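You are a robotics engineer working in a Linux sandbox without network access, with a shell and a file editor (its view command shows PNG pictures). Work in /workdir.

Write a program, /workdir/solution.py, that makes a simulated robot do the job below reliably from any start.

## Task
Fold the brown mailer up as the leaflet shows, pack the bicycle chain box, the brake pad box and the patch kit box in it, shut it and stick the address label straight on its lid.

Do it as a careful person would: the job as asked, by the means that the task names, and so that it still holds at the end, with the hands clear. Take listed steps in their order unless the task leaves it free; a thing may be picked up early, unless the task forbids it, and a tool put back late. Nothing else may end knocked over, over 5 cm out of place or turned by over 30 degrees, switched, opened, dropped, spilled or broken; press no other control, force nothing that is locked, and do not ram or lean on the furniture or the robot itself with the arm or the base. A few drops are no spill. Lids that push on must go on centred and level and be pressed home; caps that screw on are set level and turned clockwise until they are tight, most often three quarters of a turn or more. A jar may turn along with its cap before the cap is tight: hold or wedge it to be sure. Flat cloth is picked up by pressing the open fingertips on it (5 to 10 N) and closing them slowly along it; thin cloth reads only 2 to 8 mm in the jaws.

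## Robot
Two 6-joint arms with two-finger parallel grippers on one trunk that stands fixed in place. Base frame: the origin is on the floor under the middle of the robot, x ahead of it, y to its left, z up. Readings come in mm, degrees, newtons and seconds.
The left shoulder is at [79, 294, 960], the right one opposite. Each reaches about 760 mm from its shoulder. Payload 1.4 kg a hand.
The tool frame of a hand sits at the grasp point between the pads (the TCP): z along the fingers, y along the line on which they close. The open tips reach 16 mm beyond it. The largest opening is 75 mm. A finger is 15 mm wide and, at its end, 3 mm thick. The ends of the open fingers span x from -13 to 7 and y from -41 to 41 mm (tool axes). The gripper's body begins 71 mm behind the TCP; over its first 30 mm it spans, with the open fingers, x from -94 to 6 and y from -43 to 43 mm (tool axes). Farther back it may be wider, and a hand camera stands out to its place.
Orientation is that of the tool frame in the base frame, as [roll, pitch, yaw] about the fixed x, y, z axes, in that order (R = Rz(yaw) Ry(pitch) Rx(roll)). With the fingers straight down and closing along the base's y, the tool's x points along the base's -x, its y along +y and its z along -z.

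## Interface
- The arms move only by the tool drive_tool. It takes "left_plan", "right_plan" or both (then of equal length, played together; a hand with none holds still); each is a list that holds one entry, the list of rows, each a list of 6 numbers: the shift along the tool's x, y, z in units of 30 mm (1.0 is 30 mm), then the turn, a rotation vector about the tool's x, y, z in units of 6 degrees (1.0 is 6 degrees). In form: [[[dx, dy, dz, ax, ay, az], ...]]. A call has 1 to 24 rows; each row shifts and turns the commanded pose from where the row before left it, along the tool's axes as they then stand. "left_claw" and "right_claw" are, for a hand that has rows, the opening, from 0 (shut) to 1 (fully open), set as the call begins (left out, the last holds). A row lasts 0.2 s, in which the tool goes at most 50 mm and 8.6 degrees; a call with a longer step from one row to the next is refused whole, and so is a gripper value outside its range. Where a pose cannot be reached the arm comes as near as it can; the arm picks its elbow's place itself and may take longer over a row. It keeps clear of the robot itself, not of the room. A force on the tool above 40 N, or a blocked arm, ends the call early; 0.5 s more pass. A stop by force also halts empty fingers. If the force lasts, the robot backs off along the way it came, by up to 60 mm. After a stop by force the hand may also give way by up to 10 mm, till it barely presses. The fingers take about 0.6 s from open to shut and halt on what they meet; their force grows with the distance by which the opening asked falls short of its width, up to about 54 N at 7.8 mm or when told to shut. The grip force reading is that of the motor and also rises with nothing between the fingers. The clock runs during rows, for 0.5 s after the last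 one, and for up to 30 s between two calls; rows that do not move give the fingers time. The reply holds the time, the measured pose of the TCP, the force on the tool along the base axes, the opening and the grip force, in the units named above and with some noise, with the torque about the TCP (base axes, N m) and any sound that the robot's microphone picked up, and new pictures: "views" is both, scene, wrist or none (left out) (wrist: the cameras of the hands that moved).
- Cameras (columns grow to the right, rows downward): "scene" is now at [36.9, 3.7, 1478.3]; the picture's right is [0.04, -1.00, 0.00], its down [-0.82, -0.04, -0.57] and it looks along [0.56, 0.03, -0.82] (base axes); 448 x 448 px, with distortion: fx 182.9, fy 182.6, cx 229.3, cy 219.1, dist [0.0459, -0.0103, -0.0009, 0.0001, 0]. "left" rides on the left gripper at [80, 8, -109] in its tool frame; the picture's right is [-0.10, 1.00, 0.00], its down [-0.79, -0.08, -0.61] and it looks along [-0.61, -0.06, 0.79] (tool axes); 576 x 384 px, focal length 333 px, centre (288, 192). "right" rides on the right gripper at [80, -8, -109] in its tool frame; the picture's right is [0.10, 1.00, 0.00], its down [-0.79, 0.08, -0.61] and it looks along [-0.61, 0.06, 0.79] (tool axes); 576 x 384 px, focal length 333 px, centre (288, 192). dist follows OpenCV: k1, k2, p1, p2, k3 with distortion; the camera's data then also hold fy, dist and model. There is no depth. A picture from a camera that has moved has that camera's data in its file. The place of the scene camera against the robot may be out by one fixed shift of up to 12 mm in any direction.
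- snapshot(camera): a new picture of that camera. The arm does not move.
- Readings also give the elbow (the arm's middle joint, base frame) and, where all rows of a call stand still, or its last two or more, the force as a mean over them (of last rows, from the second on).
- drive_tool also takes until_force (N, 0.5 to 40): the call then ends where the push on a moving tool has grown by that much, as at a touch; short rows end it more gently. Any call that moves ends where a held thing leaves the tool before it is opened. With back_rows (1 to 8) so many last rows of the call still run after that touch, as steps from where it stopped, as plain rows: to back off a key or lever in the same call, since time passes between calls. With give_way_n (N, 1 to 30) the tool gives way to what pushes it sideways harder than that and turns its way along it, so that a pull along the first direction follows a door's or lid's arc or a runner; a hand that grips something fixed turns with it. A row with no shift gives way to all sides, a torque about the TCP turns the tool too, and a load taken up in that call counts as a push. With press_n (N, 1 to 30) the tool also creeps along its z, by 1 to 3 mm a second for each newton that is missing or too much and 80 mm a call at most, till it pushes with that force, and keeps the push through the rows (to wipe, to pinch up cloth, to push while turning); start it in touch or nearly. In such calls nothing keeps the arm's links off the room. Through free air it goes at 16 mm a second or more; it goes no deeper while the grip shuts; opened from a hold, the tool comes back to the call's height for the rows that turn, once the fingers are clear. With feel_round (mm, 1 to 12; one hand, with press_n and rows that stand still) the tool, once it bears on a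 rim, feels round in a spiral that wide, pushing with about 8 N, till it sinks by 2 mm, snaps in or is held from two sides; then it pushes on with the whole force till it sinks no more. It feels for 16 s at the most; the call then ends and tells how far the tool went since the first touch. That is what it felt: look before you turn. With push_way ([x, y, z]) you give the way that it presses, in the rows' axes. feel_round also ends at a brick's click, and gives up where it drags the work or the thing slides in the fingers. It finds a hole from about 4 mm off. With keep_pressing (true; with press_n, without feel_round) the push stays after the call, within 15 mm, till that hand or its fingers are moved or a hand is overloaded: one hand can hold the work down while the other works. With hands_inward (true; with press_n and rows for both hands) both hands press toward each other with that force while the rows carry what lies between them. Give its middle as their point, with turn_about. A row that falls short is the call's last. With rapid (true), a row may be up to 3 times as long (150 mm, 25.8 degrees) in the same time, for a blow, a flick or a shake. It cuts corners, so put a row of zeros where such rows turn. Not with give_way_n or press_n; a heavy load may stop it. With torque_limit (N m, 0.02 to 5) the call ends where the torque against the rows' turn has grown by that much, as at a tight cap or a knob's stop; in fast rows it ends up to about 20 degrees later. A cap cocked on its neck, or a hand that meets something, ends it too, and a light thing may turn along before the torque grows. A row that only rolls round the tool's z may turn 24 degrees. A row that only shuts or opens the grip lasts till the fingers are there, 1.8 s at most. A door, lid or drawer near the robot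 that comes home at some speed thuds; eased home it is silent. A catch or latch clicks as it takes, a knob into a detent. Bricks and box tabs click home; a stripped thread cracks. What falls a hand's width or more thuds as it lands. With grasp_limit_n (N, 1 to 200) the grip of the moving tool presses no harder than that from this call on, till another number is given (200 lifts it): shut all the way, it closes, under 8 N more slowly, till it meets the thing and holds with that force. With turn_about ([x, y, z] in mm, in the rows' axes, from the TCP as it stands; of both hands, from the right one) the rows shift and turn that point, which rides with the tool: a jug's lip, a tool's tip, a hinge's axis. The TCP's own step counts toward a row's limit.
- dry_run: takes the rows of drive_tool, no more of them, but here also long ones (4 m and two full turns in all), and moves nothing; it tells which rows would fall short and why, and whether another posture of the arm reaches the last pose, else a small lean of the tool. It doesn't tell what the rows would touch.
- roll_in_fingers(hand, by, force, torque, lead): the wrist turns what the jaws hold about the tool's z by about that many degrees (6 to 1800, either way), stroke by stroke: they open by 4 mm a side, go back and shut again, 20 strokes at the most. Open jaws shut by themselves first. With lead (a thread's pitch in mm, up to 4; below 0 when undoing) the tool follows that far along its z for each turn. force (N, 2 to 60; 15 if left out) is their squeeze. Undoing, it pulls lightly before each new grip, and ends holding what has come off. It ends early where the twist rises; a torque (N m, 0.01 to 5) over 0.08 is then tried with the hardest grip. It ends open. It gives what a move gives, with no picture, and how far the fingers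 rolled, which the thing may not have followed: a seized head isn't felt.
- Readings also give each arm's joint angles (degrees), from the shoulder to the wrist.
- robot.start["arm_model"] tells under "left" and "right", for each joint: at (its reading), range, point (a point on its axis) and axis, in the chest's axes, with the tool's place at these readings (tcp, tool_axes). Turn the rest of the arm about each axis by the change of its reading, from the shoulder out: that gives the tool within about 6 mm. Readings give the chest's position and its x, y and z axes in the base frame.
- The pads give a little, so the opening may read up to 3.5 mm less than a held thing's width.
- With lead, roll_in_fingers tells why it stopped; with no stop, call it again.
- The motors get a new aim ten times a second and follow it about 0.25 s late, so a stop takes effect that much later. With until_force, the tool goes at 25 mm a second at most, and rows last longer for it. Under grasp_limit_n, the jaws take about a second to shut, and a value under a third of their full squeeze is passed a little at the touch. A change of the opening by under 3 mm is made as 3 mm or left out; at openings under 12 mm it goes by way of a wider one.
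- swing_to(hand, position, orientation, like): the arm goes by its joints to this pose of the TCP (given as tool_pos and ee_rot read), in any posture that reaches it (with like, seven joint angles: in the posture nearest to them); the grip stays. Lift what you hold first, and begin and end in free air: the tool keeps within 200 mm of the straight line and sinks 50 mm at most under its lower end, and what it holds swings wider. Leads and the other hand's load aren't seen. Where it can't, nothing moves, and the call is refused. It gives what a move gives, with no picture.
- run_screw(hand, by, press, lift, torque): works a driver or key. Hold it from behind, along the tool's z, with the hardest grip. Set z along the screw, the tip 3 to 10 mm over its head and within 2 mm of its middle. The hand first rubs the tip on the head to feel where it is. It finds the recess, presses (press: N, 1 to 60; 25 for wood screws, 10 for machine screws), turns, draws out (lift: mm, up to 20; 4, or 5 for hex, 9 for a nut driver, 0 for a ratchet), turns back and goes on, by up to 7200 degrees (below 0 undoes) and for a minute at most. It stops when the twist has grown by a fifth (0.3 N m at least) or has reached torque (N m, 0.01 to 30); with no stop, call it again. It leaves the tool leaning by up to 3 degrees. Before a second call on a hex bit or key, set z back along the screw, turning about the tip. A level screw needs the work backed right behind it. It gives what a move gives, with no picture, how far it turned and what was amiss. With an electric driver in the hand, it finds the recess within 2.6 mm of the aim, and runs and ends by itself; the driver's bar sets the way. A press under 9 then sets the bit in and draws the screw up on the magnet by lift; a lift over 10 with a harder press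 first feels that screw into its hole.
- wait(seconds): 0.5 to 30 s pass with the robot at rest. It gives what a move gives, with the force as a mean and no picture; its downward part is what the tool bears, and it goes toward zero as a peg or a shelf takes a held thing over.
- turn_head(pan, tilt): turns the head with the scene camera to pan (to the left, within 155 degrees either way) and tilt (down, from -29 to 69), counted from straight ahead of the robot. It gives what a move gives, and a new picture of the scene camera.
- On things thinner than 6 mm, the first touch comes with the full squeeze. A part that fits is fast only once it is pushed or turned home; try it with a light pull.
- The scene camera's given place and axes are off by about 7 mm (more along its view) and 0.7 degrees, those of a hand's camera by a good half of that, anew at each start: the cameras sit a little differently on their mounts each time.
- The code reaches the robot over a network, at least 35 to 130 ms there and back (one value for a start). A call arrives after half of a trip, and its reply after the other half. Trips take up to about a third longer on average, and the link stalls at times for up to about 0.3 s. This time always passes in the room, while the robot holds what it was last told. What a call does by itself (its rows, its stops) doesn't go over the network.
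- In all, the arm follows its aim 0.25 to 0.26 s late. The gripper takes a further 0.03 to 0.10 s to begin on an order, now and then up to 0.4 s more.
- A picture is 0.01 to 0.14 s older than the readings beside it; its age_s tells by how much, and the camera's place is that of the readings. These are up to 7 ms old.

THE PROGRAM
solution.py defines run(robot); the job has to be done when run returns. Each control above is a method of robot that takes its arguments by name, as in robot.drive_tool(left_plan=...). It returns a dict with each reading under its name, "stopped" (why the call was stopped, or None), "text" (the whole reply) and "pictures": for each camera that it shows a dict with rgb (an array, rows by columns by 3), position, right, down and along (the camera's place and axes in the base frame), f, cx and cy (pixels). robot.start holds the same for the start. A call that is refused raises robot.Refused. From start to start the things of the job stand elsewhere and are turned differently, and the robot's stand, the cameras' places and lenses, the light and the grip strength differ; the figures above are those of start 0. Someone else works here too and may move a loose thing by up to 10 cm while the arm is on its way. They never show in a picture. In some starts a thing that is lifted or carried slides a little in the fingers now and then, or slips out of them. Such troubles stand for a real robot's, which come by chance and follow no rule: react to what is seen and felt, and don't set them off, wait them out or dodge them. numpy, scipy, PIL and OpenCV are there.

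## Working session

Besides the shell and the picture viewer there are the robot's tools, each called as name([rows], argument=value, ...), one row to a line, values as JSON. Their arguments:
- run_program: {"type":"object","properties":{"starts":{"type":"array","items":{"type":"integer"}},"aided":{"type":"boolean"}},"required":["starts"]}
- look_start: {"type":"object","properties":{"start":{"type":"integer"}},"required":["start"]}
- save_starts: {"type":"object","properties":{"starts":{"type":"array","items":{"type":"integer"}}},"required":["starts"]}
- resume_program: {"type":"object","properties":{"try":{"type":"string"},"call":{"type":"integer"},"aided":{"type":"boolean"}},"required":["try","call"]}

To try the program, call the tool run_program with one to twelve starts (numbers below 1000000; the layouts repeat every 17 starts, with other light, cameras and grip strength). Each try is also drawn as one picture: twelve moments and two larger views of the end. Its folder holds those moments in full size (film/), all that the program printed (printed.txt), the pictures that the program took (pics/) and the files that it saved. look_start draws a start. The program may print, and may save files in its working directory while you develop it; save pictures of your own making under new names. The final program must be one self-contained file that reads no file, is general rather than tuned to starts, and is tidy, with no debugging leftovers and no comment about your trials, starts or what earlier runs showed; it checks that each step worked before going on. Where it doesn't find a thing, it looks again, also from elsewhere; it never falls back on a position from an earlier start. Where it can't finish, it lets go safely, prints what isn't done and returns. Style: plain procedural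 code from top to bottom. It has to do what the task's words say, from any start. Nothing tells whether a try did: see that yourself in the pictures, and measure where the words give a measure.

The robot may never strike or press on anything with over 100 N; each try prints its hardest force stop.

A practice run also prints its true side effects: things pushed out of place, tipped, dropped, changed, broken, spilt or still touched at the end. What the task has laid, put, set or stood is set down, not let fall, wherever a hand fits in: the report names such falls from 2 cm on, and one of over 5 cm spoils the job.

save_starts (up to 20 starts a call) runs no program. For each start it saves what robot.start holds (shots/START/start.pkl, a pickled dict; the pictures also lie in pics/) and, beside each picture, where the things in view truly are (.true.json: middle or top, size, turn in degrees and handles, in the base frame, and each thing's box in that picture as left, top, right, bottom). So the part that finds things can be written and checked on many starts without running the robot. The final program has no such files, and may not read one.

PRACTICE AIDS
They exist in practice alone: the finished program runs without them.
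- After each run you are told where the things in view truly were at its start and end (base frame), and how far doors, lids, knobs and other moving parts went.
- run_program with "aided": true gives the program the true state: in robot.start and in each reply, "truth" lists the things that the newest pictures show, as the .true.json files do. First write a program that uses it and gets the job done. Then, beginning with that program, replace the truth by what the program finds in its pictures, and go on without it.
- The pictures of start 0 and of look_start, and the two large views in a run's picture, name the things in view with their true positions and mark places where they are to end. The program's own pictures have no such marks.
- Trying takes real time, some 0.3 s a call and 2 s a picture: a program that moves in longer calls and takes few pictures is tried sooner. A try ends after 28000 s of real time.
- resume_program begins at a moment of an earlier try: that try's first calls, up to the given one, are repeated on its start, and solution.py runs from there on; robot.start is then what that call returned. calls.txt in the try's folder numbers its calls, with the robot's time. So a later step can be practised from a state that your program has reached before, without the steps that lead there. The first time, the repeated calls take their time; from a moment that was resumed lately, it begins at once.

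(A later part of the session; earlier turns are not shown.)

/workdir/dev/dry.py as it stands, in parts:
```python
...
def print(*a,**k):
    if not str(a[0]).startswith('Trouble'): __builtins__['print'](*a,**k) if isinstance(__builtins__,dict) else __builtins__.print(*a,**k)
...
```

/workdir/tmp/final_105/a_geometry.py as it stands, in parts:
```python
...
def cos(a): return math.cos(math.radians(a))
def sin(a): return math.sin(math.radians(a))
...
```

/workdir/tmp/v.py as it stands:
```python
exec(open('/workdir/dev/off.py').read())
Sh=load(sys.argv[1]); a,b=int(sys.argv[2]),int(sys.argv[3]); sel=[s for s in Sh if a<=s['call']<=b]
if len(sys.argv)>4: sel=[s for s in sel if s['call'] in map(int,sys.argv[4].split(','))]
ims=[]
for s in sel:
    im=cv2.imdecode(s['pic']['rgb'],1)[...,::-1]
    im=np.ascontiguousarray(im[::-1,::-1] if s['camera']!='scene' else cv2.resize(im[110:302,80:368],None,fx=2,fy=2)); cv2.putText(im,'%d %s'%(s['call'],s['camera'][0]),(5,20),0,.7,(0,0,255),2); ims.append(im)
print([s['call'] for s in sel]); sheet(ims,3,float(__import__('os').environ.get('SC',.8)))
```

```bash
cd /workdir; a=$(grep "STEP folding the left side" runs/105_start619/out.txt | head -1 | cut -d' ' -f1); awk -v a=$a '$1>=a+45 && $1<a+260' runs/105_start619/out.txt | grep -v " sight \|@@catch" | cut -c1-230 | head -70
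```

```text
505 look 0.94 at [407.  86. -92.] err [ 1.5 -0.9 -0.4] fw-4 | fw=89 bw=88 lfe=78 lbe~81 lwt~75 liw~28 rfe=89 rbe=89 row=90 rwt=85 riw=94
521 @up l [73. -3. 65.] [-3. 1. 1.] w62 low=90 lbe=90 lfe=90 B[0 0 0] t0
525 @rolled l [69. 3. 47.] [-1. 1. 0.] w40 liw=44 lwt=66 B[0 0 0] t0
531 @rolled l [76. 5. 23.] [-3. 3. -4.] w23 liw=61 lwt=98 B[0 0 0] t0
537 @closed l [76. 4. 26.] [ 1. -1. 0.] w16 liw=89 lwt=79 B[-3 -7  0] t1
538 @@lever l [76. 1. 25.] [-1. -0. -3.] w17 6 9.2 
539 !! ow 6 (left hand): the held thing left the tool; the commanded pose is now the measured one
540 @@lever l [81. 2. 25.] [ 1. -1. -4.] w16 11 7.0 
541 @@lever l [86. 0. 24.] [ 0. -0. -4.] w16 13.5 6.1 
542 !! heard: click
542 @@lever l [87. -1. 23.] [ 1. 1. -6.] w17 16 12.8 
543 !! ow 6 (left hand): the held thing left the tool; the commanded pose is now the measured one
546 @leaving l [80. 5. 28.] [-1. -0. -2.] w32 lwt=70 B[-4  1 -3] t0
554 look 0.71 at [ 330.  154. -101.] err [ 2.2 -1.1 -0.2] lbe+4 llw-7 lwt+33 liw+30 | fw=88 bw=88 lfe~89 lbe=85 low~88 lwt=54 liw=61 rfe~89 rbe=89 row=90 rwt=85 riw=94
560 look 0.78 at [ 332.  153. -101.] err [ 4.2 -2.3 -0.3] lfe+4 lbe+4 low+38 lwt+33 liw+30 | fw=88 bw=88 lfe=85 lbe=85 low=52 lwt=54 liw=61 rfe=89 rbe=89 row=90 rwt=85 riw=94
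562 @@gain l [85. -5. 87.] [ 1. -1. 0.] w0 0.66 0.00 
569 @seated l [84. -9. 56.] [ -1. 0. -18.] w0 liw=70 lwt=51 B[0 0 0] t0
572 STEP packing the bicycle chain box 
574 @@gain r [ 53. -50. 78.] [-4. 1. -0.] w30 0.81 6.0 
591 look 0.79 at [410.  85. -91.] err [ 3.4 -3.9  0.1] lbe+5 low+39 lwt+37 liw+30 | fw=90 bw=89 lfe=86 lbe=85 low=51 lwt=51 liw=61 rfe=89 rbe=89 row=90 rwt=85 riw=94
593 look at bicycle chain box [527.7 322.3 90.3] 0.80 err [ 0.7  2.3 -0.7]
593 pull bicycle chain box [527.7 322.3 -89.7] 
601 STEP packing the bicycle chain box 
603 look at bicycle chain box [445.5 319.7 95. ] 0.76 err [1.5 2.7 0. ]
605 look at bicycle chain box [445.3 317. -86.4] 0.80 err [ 1.3  0.  -1.4]
611 picked bicycle chain box 44.6 [-1.3 -0.4 -0.6] 
618 @@gain l [-1. 3. 82.] [1. 0. 3.] w45 0.22 6.0 
620 @down l [ 0. 11. 20.] [1. 1. 1.] w44  B[0 0 0] t0
625 extent bicycle chain box 299 [-42. -8.] [48. 16.] 
632 look 0.80 at [410.  86. -91.] err [ 3.4 -2.5  0.2] lbe+5 low+39 lwt+37 liw+30 | fw=90 bw=89 lfe=86 lbe=85 low=51 lwt=51 liw=61 rfe=89 rbe=89 row=90 rwt=85 riw=94
632 STEP packing the brake pad box 
634 look at brake pad box [608. 303. 0.3] 0.88 err [ 1.   3.  -0.7]
636 look at brake pad box [ 613.7 295.1 -181.1] 0.17 err [-50.3 -54.9  -3.1]
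636 TROUBLE the brake pad box is not where it was seen 
646 look 0.80 at [410.  85. -91.] err [ 3.1 -2.6  0.2] lbe+5 low+39 lwt+37 liw+30 | fw=90 bw=89 lfe=86 lbe=85 low=51 lwt=51 liw=61 rfe=89 rbe=89 row=90 rwt=85 riw=94
646 STEP packing the brake pad box 
648 look at brake pad box [664.9 352.3 1.8] 0.91 err [ 0.9  2.3 -0.2]
650 look at brake pad box [664.9 352.9 1.8] 0.88 err [ 0.9  2.9 -0.2]
652 look at brake pad box [ 663.1 349.8 -178.7] 0.83 err [-0.9 -0.2 -0.7]
658 picked brake pad box 41.3 [-1.2 -1.2 -0.6] 
665 @@gain l [26. -3. 82.] [ 2. -3. 1.] w41 0.00 0.00 
667 @down l [27. 5. 34.] [ 0. 0. -1.] w41  B[0 0 0] t0
672 extent brake pad box 287 [-44. -30.] [-20. 44.] 
679 look 0.80 at [411.  85. -91.] err [ 3.6 -2.6  0.1] lbe+5 low+39 lwt+37 liw+30 | fw=90 bw=89 lfe=86 lbe=85 low=51 lwt=51 liw=61 rfe=89 rbe=89 row=90 rwt=85 riw=94
679 STEP packing the patch kit box 
681 look at patch kit box [ 325.7 -272.7 64.1] 0.71 err [-0.3 -3.7 -0.9]
683 look at patch kit box [ 324.3 -276.4 -115.3] 0.84 err [-1.7 -7.4 -0.3]
687 picked patch kit box 37.1 [-0.7 1.2 -1.4] 
694 @@gain r [26. -2. 83.] [ 2. -0. -0.] w37 0.20 12.0 
696 @down r [27. 6. 34.] [0. 1. 0.] w37  B[0 0 0] t0
701 extent patch kit box 199 [ 24. -26.] [44. 46.] 
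710 look 0.75 at [410.  85. -91.] err [ 3.1 -2.9  0.1] lbe+5 low+39 lwt+37 liw+30 | fw=90 bw=89 lfe=86 lbe=85 low=51 lwt=51 liw=61 rfe=89 rbe=89 row=90 rwt=85 riw=94
710 STEP folding the right wing 
712 @@gain l [ 84. -38. 88.] [ 1. -1. -1.] w34 2.5 24.0 
717 TROUBLE the side wall is not between the fingers 
```

```bash
cd /workdir; sed -n '/STEP taking the label/,$p' runs/105_start621/out.txt | cut -c1-200 | head -60
```

```text
963 STEP taking the label 
965 look at label [ 541.9 -160.7 55.7] 0.80 err [ 5.9 -4.7 -0.3]
965 pitch 28 8.0 
970 @ready r [202. 70. 75.] [ 0. 0. -1.] w36  B[0 0 0] t0
976 @pinched r [224. 96. 80.] [ 1. 1. -2.] w0  B[0 0 0] t0
977 @@rock r [225. 96. 82.] [ 2. -6. 5.] w0 10 2.1 21.8 
978 @@rock r [220. 98. 84.] [-1. 5. 1.] w0 10 4.4 21.8 
979 @@rock r [226. 94. 84.] [ 2. -3. 3.] w0 14 3.1 21.9 
980 @@rock r [218. 100. 85.] [-2. 6. 0.] w0 14 6.2 22.0 
981 @@rock r [229. 92. 86.] [ 2. -3. 3.] w0 18 4.1 22.2 
982 @@rock r [215. 102. 88.] [-2. 4. 1.] w0 18 9.6 22.1 
983 @@rock r [231. 90. 87.] [ 3. -1. 2.] w1 21 4.1 25.3 
984 @@rock r [212. 103. 90.] [-0. 4. 2.] w0 21 11.0 25.2 
985 @@rock r [230. 88. 87.] [ 1. -2. 2.] w1 24 3.6 26.9 
986 @@rock r [207. 104. 91.] [-1. 3. 3.] w0 24 14.1 27.3 
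987 @@rock r [229. 86. 88.] [ 1. -2. 2.] w1 26 3.8 28.7 
988 @@rock r [203. 104. 92.] [1. 3. 2.] w0 26 16.2 29.7 
989 @@rock r [225. 86. 87.] [ 2. -0. 1.] w1 26 3.9 30.5 
990 @@rock r [200. 103. 92.] [-1. 2. 3.] w0 26 17.9 31.9 
992 @taken r [204. 66. 85.] [-1. -7. 13.] w0  B[0 0 0] t0
993 resync right [-2.9 -0.3 21.4] 
994 STEP laying the label on 
996 !!  15 (right hand): the held thing left the tool; the commanded pose is now the measured one
1003 sight left 0.49 80 at [418.  66. -87.] err [ 5.6 -5.4  0.3] l+4
1004 label 0.70 [ -9.2 -20.7 -59.3] -2.7 
1010 sight left 0.52 80 at [418.  66. -87.] err [ 5.6 -5.4  0.3] l+4
1011 label 0.71 [-10.8 -23.1 -67. ] 8.4 
1017 sight left 0.57 76 at [418.  66. -87.] err [ 5.6 -5.4  0.3] l+4 lwt-5
1018 label 0.71 [ -5.5 -27. -60.8] 12.8 
1018 TROUBLE the right arm cannot reach there 
1032 look 0.84 at [418.  69. -87.] err [ 6.4 -1.6 -0.2] l+4 llw+28 lwt-5 liw+6 | fw=89 bw=91 l=92 tf=88 lfe=89 lbe=89 llw=94 low=90 lwt=94 liw=86 rfe=89 rbe=89 rlw=95 row=90 rwt=88 riw=91
1032 STEP laying the label on 
1040 sight left 0.52 80 at [418.  69. -87.] err [ 6.4 -1.6 -0.2] l+4
1041 label 0.66 [ -4.1 -16.1 -50.5] -10.0 
1046 sight left 0.52 83 at [418.  69. -87.] err [ 6.4 -1.6 -0.2] l+4
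1047 label 0.63 [ -4. -15.7 -50.5] -10.0 
1053 sight left 0.55 80 at [418.  69. -87.] err [ 6.4 -1.6 -0.2] l+4
1054 label 0.67 [ -6.7 -27.7 -60.5] 7.3 
1054 TROUBLE the right arm cannot reach there 
1069 look 0.84 at [419.  69. -87.] err [ 6.8 -1.7 -0.3] l+4 llw+28 lwt-5 liw+6 | fw=89 bw=91 l=92 tf=88 lfe=89 lbe=89 llw=94 low=90 lwt=94 liw=86 rfe=89 rbe=89 rlw=95 row=90 rwt=88 riw=91
1069 STEP laying the label on 
1076 sight left 0.52 80 at [419.  69. -87.] err [ 6.8 -1.7 -0.3] l+4
1077 label 0.64 [ -3.9 -14.9 -50. ] -10.0 
1083 sight left 0.53 81 at [419.  69. -87.] err [ 6.8 -1.7 -0.3] l+4
1084 label 0.59 [ -5.3 -22.2 -56.5] 0.98 
1087 sight left 0.54 80 at [419.  69. -87.] err [ 6.8 -1.7 -0.3] l+4
1088 label 0.65 [ -6.9 -29.3 -61.6] 9.6 
1088 TROUBLE the right arm cannot reach there 
1103 look 0.84 at [419.  69. -87.] err [ 6.5 -1.7 -0.2] l+4 llw+28 lwt-5 liw+6 | fw=89 bw=91 l=92 tf=88 lfe=89 lbe=89 llw=94 low=90 lwt=94 liw=86 rfe=89 rbe=89 rlw=95 row=90 rwt=88 riw=91
1103 STEP laying the label on 
1111 sight left 0.52 80 at [419.  69. -87.] err [ 6.5 -1.7 -0.2] l+4
1112 label 0.66 [ -4.2 -16.5 -50.1] -10.0 
1118 sight left 0.53 80 at [419.  69. -87.] err [ 6.5 -1.7 -0.2] l+4
1119 label 0.65 [ -3.8 -15.9 -50.1] -10.0 
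1123 sight left 0.55 79 at [419.  69. -87.] err [ 6.5 -1.7 -0.2] l+4
1124 label 0.64 [ -6.6 -28. -61.2] 8.9 
1124 TROUBLE the right arm cannot reach there 
1139 look 0.84 at [418.  69. -87.] err [ 6.4 -1.7 -0.2] l+4 llw+28 lwt-5 liw+6 | fw=89 bw=91 l=92 tf=88 lfe=89 lbe=89 llw=94 low=90 lwt=94 liw=86 rfe=89 rbe=89 rlw=95 row=90 rwt=88 riw=91
1139 STEP laying the label on 
1147 sight left 0.51 80 at [418.  69. -87.] err [ 6.4 -1.7 -0.2] l+4
```

```bash
cd /workdir; python3 - <<'E'
import glob,re,os
for d in sorted(glob.glob('runs/10[345]_*')):
    t=open(d+'/out.txt').read(); i=t.find('STEP taking the label')
    if i<0: continue
    t=t[i:]; t=t[:t.find('STEP laying')]
    la=re.findall(r'look at label \[(.*?)\] (\S+) err \[(.*?)\]',t)[-1]; p=re.findall(r'pitch (\d+)',t)
    import numpy as np
    pl=np.array(la[0].split(),float); e=np.array(la[2].split(),float); a=np.radians((pl[2]+90+90)%180-90)
    rk=re.findall(r'@@rock r \[(.*?)\] \[(.*?)\] w\d+ (\d+) (\S+) (\S+)',t); pin=re.findall(r'@pinched r \[(.*?)\] \[(.*?)\]',t); tk=re.findall(r'@taken r \[(.*?)\] \[(.*?)\]',t)
    z=lambda s: s.split()[2].rstrip('.')
    print(os.path.basename(d)[2:].replace('start',''),'L%d'%(int(d[-3:])%17),'p',p,'deep %.0f'%(e[0]*np.cos(a)+e[1]*np.sin(a)),'pinch z',[z(x[0]) for x in pin],'come',' '.join('%.0f'%float(r[3]) for r in rk),'/',rk[-1][4],'z',z(rk[-1][0]),'taken z',[z(x[0]) for x in tk],'F',[z(x[1]) for x in tk])
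E
SC=.7 python3 tmp/v.py 105_start621 963 1005
```

```text
3_402 L11 p ['28'] deep 1 pinch z ['76'] come 2 2 2 2 3 43 / 40.4 z 116 taken z ['137'] F ['0']
3_405 L14 p ['28'] deep 2 pinch z ['78'] come 2 1 2 1 2 21 / 24.8 z 98 taken z ['139'] F ['0']
3_408 L0 p ['28'] deep -1 pinch z ['77'] come 2 1 3 4 4 7 6 10 38 / 34.4 z 111 taken z ['138'] F ['2']
3_409 L1 p ['46'] deep -3 pinch z ['81'] come 2 1 1 1 3 19 / 26.4 z 97 taken z ['135'] F ['1']
3_410 L2 p ['28'] deep -15 pinch z ['76'] come 3 2 3 2 3 40 / 37.6 z 113 taken z ['137'] F ['2']
3_411 L3 p ['28'] deep -4 pinch z ['78'] come 2 2 2 26 / 39.4 z 102 taken z ['136'] F ['0']
3_413 L5 p ['28'] deep -4 pinch z ['78'] come 2 2 2 2 4 30 / 32.8 z 105 taken z ['137'] F ['2']
3_414 L6 p ['28'] deep -5 pinch z ['77'] come 2 2 2 2 2 36 / 37.0 z 111 taken z ['136'] F ['0']
3_415 L7 p ['40'] deep -1 pinch z ['80'] come 1 0 2 30 / 25.1 z 109 taken z ['148'] F ['1']
3_416 L8 p ['28'] deep 8 pinch z ['78'] come 2 2 3 2 2 8 40 / 38.2 z 114 taken z ['135'] F ['3']
3_418 L10 p ['28'] deep -14 pinch z ['77'] come 3 2 3 2 3 30 / 31.6 z 104 taken z ['138'] F ['2']
4_511 L1 p ['46'] deep -3 pinch z ['81'] come 1 1 2 1 3 18 / 26.3 z 96 taken z ['137'] F ['2']
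4_512 L2 p ['28'] deep -13 pinch z ['77'] come 2 2 4 30 / 38.0 z 105 taken z ['134'] F ['3']
4_514 L4 p ['28'] deep -4 pinch z ['78'] come 15 24 / 24.5 z 101 taken z ['134'] F ['-0']
4_516 L6 p ['28'] deep -6 pinch z ['78'] come 3 2 3 2 3 40 / 36.6 z 116 taken z ['136'] F ['2']
4_519 L9 p ['28'] deep 4 pinch z ['79'] come 2 2 1 2 2 2 2 9 27 / 27.0 z 105 taken z ['138'] F ['1']
4_520 L10 p ['28'] deep -14 pinch z ['77'] come 3 2 3 1 3 31 / 31.4 z 105 taken z ['136'] F ['2']
4_521 L11 p ['28'] deep 2 pinch z ['77'] come 2 2 4 36 / 40.4 z 110 taken z ['136'] F ['2']
4_522 L12 p ['28'] deep 7 pinch z ['77'] come 2 2 2 2 3 11 27 / 34.5 z 103 taken z ['136'] F ['1']
4_523 L13 p ['28'] deep -5 pinch z ['77'] come 3 2 6 28 / 35.7 z 101 taken z ['138'] F ['1']
4_525 L15 p ['28'] deep 2 pinch z ['77'] come 2 2 2 2 2 34 / 39.2 z 111 taken z ['139'] F ['2']
4_526 L16 p ['28'] deep 3 pinch z ['77'] come 3 2 2 2 2 8 3 10 2 13 28 / 32.1 z 102 taken z ['135'] F ['1']
5_612 L0 p ['28'] deep -3 pinch z ['76'] come 2 2 3 1 2 7 18 26 / 24.9 z 100 taken z ['138'] F ['2']
5_613 L1 p ['46'] deep -3 pinch z ['81'] come 2 1 2 1 3 27 / 26.1 z 103 taken z ['139'] F ['1']
5_615 L3 p ['28'] deep -4 pinch z ['78'] come 3 2 3 2 2 30 / 38.9 z 106 taken z ['137'] F ['0']
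5_617 L5 p ['28'] deep -3 pinch z ['78'] come 2 2 3 2 2 26 / 33.1 z 102 taken z ['137'] F ['2']
5_620 L8 p ['28', '28'] deep 4 pinch z ['78', '78'] come 2 2 3 2 2 6 4 8 5 11 4 12 2 11 2 8 2 8 2 2 2 2 2 4 35 / 40.1 z 110 taken z ['137'] F ['2']
5_621 L9 p ['28'] deep 8 pinch z ['80'] come 2 4 3 6 4 10 4 11 4 14 4 16 4 18 / 31.9 z 92 taken z ['85'] F ['13']
5_622 L10 p ['28'] deep -13 pinch z ['76'] come 3 2 3 2 3 32 / 31.7 z 106 taken z ['136'] F ['3']
5_625 L13 p ['28'] deep -3 pinch z ['77'] come 2 2 2 2 4 35 / 35.8 z 109 taken z ['135'] F ['3']
5_626 L14 p ['28'] deep 7 pinch z ['78'] come 22 / 31.1 z 97 taken z ['137'] F ['3']
5_627 L15 p ['28'] deep 2 pinch z ['79'] come 2 1 2 2 3 39 / 39.1 z 114 taken z ['132'] F ['2']
5_628 L16 p ['28'] deep 3 pinch z ['78'] come 2 2 2 2 2 2 25 / 29.7 z 99 taken z ['134'] F ['1']
[965, 970, 976, 992, 1003, 1004]
```

View /workdir/tmp/a.png

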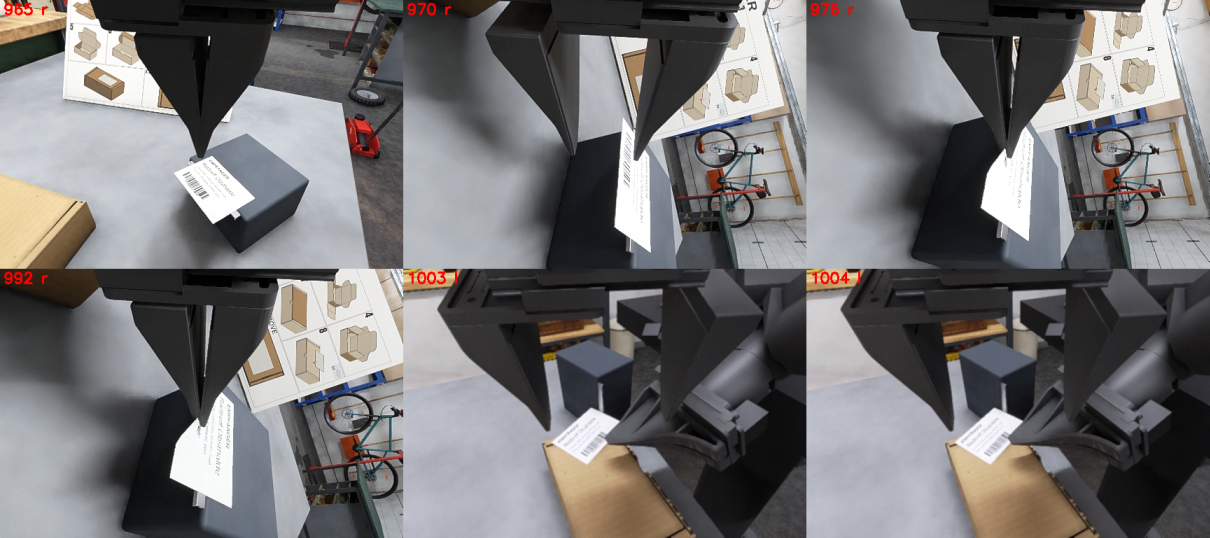

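```bash
cd /workdir; wc -l final/*; cat final/f_sides.py
```

```text
   108 final/a_geometry.py
   203 final/b_vision.py
   192 final/c_motion.py
   193 final/d_looking.py
   173 final/e_walls.py
   151 final/f_sides.py
   119 final/g_boxes.py
    90 final/h_lid.py
    77 final/i_label.py
    79 final/j_main.py
  1385 total
#: The side walls: outer wall, top strip and inner wall, whose tab locks in a slot of the floor
ROLL = ((89, 78, 36), (89, 95, 35), (89, 112, 35), (89, 126, 36), (89, 138, 39), (89, 149, 42), (90, 158, 42))
LEVERING = ((6, 3, 0), (11, 4, .1), (13.5, 6, .3), (16, 8, .55), (18, 10, .8), (20, 11, 1), (22, 12, 1.2))
def side_angles(hand): return [S['angles'][hand+' '+part] for part in ('outer', 'top', 'inner')]
def expect_side(hand, *angles): expect(dict(zip([hand+' '+part for part in ('outer', 'top', 'inner')], angles)))
def creased(hand): return sum(side_angles(hand)[1:]) > 38
def looks_shut(hand):
    outer, top, inner = side_angles(hand)
    return outer > 76 and top+inner > 155
def lock_in(hand):
    S['locked'].add(hand); expect_side(hand, 90, 88, 92); expect({hand+' front ear': 90, hand+' back ear': 90})
    if len(S['locked']) == 2: expect({'front': 90, 'back': 90})
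def catch_side(hand, force=6.):
    """Lifts the flat flap's edge by friction, so that it stays far enough off the table for a fingertip."""
    R = side_hand(hand, 6.5, 32); tip = finger(hand, R, 50, X)+5*X; pivot = np.array([147, -18, 0.])
    def ray(a): return rising('side', a)
    def arc(a, r): return put(hand, pivot+r*ray(a), R, tip)
    def push(a, r, load): return pushing(hand, arc(a, r), way(hand, load), tip)
    def polar():
        x, _, z = got(hand, tip)-pivot
        return atan(z, x), math.hypot(x, z)
    travel(hand, moved(arc(0, 67), 40*Z), 50); sight(hand)
    go(hand, moved(arc(0, 67), 6*Z), push(0, 67, -2*Z), step=8, rest=1)
    go(hand, push(0, 59, -X-2*Z), push(0, 59, -.6*force*X-2*Z), step=6, rest=1)
    go(hand, push(0, polar()[1], -force*X-2*Z), step=6, rest=1)
    for nudge in range(12):
        a, r = polar(); LOG('@@catch', hand, tip, a, r); harder = 1+.08*max(0, nudge-4)
        if a > 40: break
        go(hand, push(max(a, 0)+(9 if a < 5 else 13 if a < 20 else 10), r, harder*(-force*ray(a+3)+min(2.4, .7+a/22)*ray(a+90))), step=5)
    LOG('@caught', hand, tip); pause(1.5)
    go(hand, push(a-10, r, -.7*force*ray(a-10)), push(a-20, r, -.4*force*ray(a-20)), arc(a-27, r), arc(a-32, r+20), put(hand, (235, -18, 60), R, tip), step=7)
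    expect_side(hand, 0, 6, 6)
def edge_of(hand):
    """Where the side flap's free edge is."""
    outer, top, inner = side_angles(hand)
    return CREASES['side']+55.2*rising('side', outer)+6.7*rising('side', outer+top)+53.5*rising('side', outer+top+inner)
def forking(hand, x, z, out, width, down=0.):
    """The outer fingertip of the parted jaws at this place by the side flap, bearing down with this force."""
    R = side_hand(hand, out); tip = finger(hand, R, width, X)
    return pushing(hand, put(hand, (x, 6, z), R, tip), way(hand, (-.3*down, 0, -down)), tip)
def crease_side(hand):
    """Takes the flap between the parted fingers and turns them upright. One fingertip holds the outer wall down, so the top crease bends."""
    x, _, z = edge_of(hand); width = float(np.clip(.74*z-.67*(x-144)+22, 40, 75)); inside = forking(hand, 146, 6, 48, width)
    travel(hand, forking(hand, 215, 45, 40, width), width); sight(hand); go(hand, forking(hand, 215, 14, 46, width), step=12); settle(hand, forking(hand, 214, 9, 46, width)); offset = sag(hand)*[1, 1, .6]
    go(hand, *[moved(forking(hand, x, 5, 47, width), offset) for x in (211, 190)], step=6, rest=1); LOG('@under', hand, finger(hand, aim_of(hand)[1], width, X))
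    track(hand, forking(hand, 168, 6, 48, width), inside, step=7, limit=7); arrive(hand, inside, 2, 2, limit=7); LOG('@in', hand, finger(hand, aim_of(hand)[1], width, X))
    for width in np.arange(18, width-5, 11)[::-1]: track(hand, forking(hand, 146, 6, 48, width), claw=width, limit=7)
    go(hand, *[forking(hand, 146, 5, out, 18, down) for out, down in ((36, 3), (22, 5), (8, 7), (-8, 7))], step=6, twist=4, rest=2); LOG('@creased', hand, finger(hand, aim_of(hand)[1], width, X)); pause(2)
    go(hand, *[forking(hand, 147, 5, out, 18, down) for out, down in ((6, 5), (22, 3), (36, 0))], step=8, twist=5); grip(hand, 45, 2); withdraw(hand, 80)
    look({hand+' outer': 0, hand+' top': 54, hand+' inner': 6}, (hand,))
def raise_side(hand):
    """Lifts the outer wall with one finger of the open hand, the flap swinging past the other."""
    def under(r, a, width=75):
        R = side_hand(hand, np.interp(a, [14, 72], [50, 58])-(75-width)/3)
        return put(hand, CREASES['side']+r*rising('side', a), R, finger(hand, R, width, X))
    first = max(3, side_angles(hand)[0]-22); start = under(72 if first < 10 else 50, first)
    travel(hand, backed(start, 75), 75); sight(hand); go(hand, start, step=12, rest=1)
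    if first < 10: track(hand, under(60, 3), under(51, 5), limit=8); arrive(hand, under(51, 5), 2, 2, limit=8)
    track(hand, *[under(r, a) for r, a in ((48.5, 14), (47.5, 26), (46, 42), (43.5, 58)) if a > first], step=7, limit=10)
    track(hand, under(41, 72), under(41, 83), limit=8); arrive(hand, under(41, 83), 2, 2, limit=8)
    track(hand, under(40, 84, 62), claw=62, rest=1, limit=8); LOG('@up', hand)
def rolling(hand, outer, fold, depth):
    """The pose and opening with one fingertip on the outer wall and one on the inner, depth mm past the top."""
    outside = CREASES['side']+38*rising('side', outer)+3.2*rising('side', outer-90)
    inside = CREASES['side']+55.2*rising('side', outer)+6.7*rising('side', outer+fold/2)+depth*rising('side', outer+fold)+3.2*rising('side', outer+fold-90)
    outside[2] = min(outside[2], inside[2]); span = inside-outside; width = norm(span)-3.4; R = side_hand(hand, atan(span[2], -span[0]), 40)
    return put(hand, outside+3*Y, R, finger(hand, R, width, X)), width
def roll_side(hand, stages):
    for stage in stages:
        pose, width = rolling(hand, *stage); track(hand, pose, claw=width, rest=1, limit=9)
    LOG('@rolled', hand); require(tip_of(hand)[2] < (pose[0]+pose[1]@TIP)[2]+12, 'the fingers are caught on top of the side wall')
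def ear_top(hand, wall):
    """The middle of a folded ear's upper edge."""
    upright = np.clip(S['angles'][wall], 55, 90); fold = S['angles'][hand+' '+wall+' ear']
    return CREASES[wall]+86.5*X+48.7*rising(wall, upright)+25*(cos(fold)*X+sin(fold)*rising(wall, upright+90))
def draw_walls(hand):
    """Presses on both ears of this side and closes the jaws a little, which draws the front and back walls upright."""
    R = leaning(hand, 90, 15, 1); front, back = ear_top(hand, 'front'), ear_top(hand, 'back'); x, y, _ = (front+back)/2; first = float(np.clip(back[1]-front[1], 62, 75))
    def on_ears(inward, y, z, force=0, pull=0): return pushing(hand, put(hand, (x-inward, y, z), R), way(hand, -force*(Z+.07*X)-pull*Y))
    relax(OTHER[hand]); release(hand, 65)
    for aside in (0, 5, -5):
        go(hand, on_ears(-8, y, 85), claw=first, rest=1); sight(hand, 3); go(hand, on_ears(aside, y, 70), rest=1); settle(hand, on_ears(aside, y, 66)); offset = sag(hand)*[1, 1, 0]
        go(hand, moved(on_ears(aside, y, 55), offset), moved(on_ears(aside+2, y, 54, 18), offset), step=7, rest=1); LOG('@@ears', hand, y, first)
        if got(hand)[2] > 42: break
        relax(hand); go(hand, moved(aim_of(hand), (80-got(hand)[2])*Z), step=12)
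    require(got(hand)[2] > 42, 'the fingers missed the ears')
    for share in (.4, .75, 1): go(hand, moved(on_ears(aside+2+8*share, y*(1-share), 54-4*share, 18), offset), claw=first+(46-first)*share, rest=1)
    for pull in (1.5, 3, 4.5, 6, 7.5):
        if got(hand)[1] > 1.5: go(hand, moved(on_ears(aside+10, 0, 50, 18, pull), offset), step=5, rest=1); LOG('@@pulled', hand, pull)
    S['held'][hand] = pose_of(hand); LOG('@drawn', hand)
def levering(hand, lean, force, torque):
    """The parted jaws over a double wall, leaning inward, bearing down and twisting further."""
    R = side_hand(hand, -lean, 40); tip = finger(hand, R, 16, -X)
    return pushing(hand, put(hand, (min(79, 72.5+lean/2), 5, 27), R, tip), -force*Z, tip, torque*cross(Z, way(hand, -X)))
def lock_side(hand):
    """Leans the jaws inward over the double wall. One fingertip then presses the inner wall out and rolls it down until its tab clicks in.

    A click does not count while the jaws are jammed on the wall, since they may then lift the tab out again."""
    holder = OTHER[hand]; clicks = S['clicks']
    def stop_holding(): relax(holder); S['held'].pop(holder); withdraw(holder, 80); park(holder)
    if holder in S['locked']: relax(hand); stop_holding()
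    go(hand, levering(hand, 0, 0, 0), claw=16, step=4, rest=3); LOG('@closed', hand)
    if holder in S['held']: stop_holding()
    for _ in range(2):
        for stage in LEVERING:
            go(hand, levering(hand, *stage), step=4, twist=2, rest=2); LOG('@@lever', hand, stage[0], S['read'][hand+'_gripper_force'])
            if S['read'][hand+'_gripper_force'] > 41: break
            if S['clicks'] > clicks: return lock_in(hand)
        clicks = S['clicks']; go(hand, levering(hand, 12, 6, 0), levering(hand, 2, 2, 0), step=5, twist=3, rest=1); LOG('@unlevered', hand)
        if S['clicks'] > clicks: return lock_in(hand)
def leave_side(hand):
    """Takes the fingers off a side wall. One that is not locked springs open between them."""
    relax(hand); grip(hand, 32 if hand in S['locked'] else 75, 4); LOG('@leaving', hand); withdraw(hand, 65)
    if hand not in S['locked']: expect_side(hand, 65, 65, 70)
def straddle(hand):
    """Lowers the parted fingers over a double wall that stands shut but is not locked."""
    pose = rolling(hand, 90, 178, 41)[0]
    travel(hand, backed(pose, 85), 34); sight(hand); go(hand, backed(pose, 66)); settle(hand, backed(pose, 66)); go(hand, pose, step=10, rest=1)
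def crease_top(hand):
    for _ in range(3):
        if creased(hand): return
        if edge_of(hand)[2] < 24: catch_side(hand)
        crease_side(hand)
    require(creased(hand), 'the top of the side wall did not bend')
def roll_in(hand, standing):
    """Brings a side wall up and over its ears, unless it stands so already, and locks it."""
    holder = OTHER[hand]
    if standing: straddle(hand)
    else: raise_side(hand); roll_side(hand, ROLL[:3]); expect_side(hand, 90, 74, 34)
    if holder in S['locked']: go(holder, pushing(holder, S['held'][holder], -11*Z), step=10)
    else: draw_walls(holder)
    if not standing: roll_side(hand, ROLL[3:])
    expect_side(hand, 90, 75, 100); lock_side(hand)
def fold_side(hand):
    """A side wall counts as locked when its tab has clicked. One that stands shut is levered and pressed a few more times before it counts without that."""
    holder = OTHER[hand]; bring_to(S['stages']['work'], 25, 7); standing = looks_shut(hand); hold_floor(holder); clicks = S['clicks']
    if not standing: S['standing'][hand] = 0; crease_top(hand)
    try: roll_in(hand, standing)
    finally: leave_side(hand)
    park(hand); look()
    if hand in S['locked'] or looks_shut(hand):
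        S['standing'][hand] += 1+2*(S['clicks'] > clicks); clicks = S['clicks']; seat_side(hand)
        if S['clicks'] > clicks or S['standing'][hand] >= 4: lock_in(hand)
        elif hand not in S['locked']: look()
def seat_side(hand):
    """Presses on a double wall's top, the fingertips' width across it, so that its tab goes fully home."""
    def above(z): return put(hand, (85, -6, z), leaning(hand, 90, 5, 3))
    travel(hand, above(85), 0); sight(hand); go(hand, above(68), rest=1); settle(hand, above(66)); offset = sag(hand)*[1, 1, 0]; go(hand, moved(above(60), offset), step=6)
    for force in (6, 12, 18):
        if got(hand)[2] > 51: go(hand, moved(pushing(hand, above(57), -force*Z), offset), step=6, rest=2)
    LOG('@seated', hand); relax(hand); go(hand, moved(aim_of(hand), 45*Z), step=10); park(hand)
```

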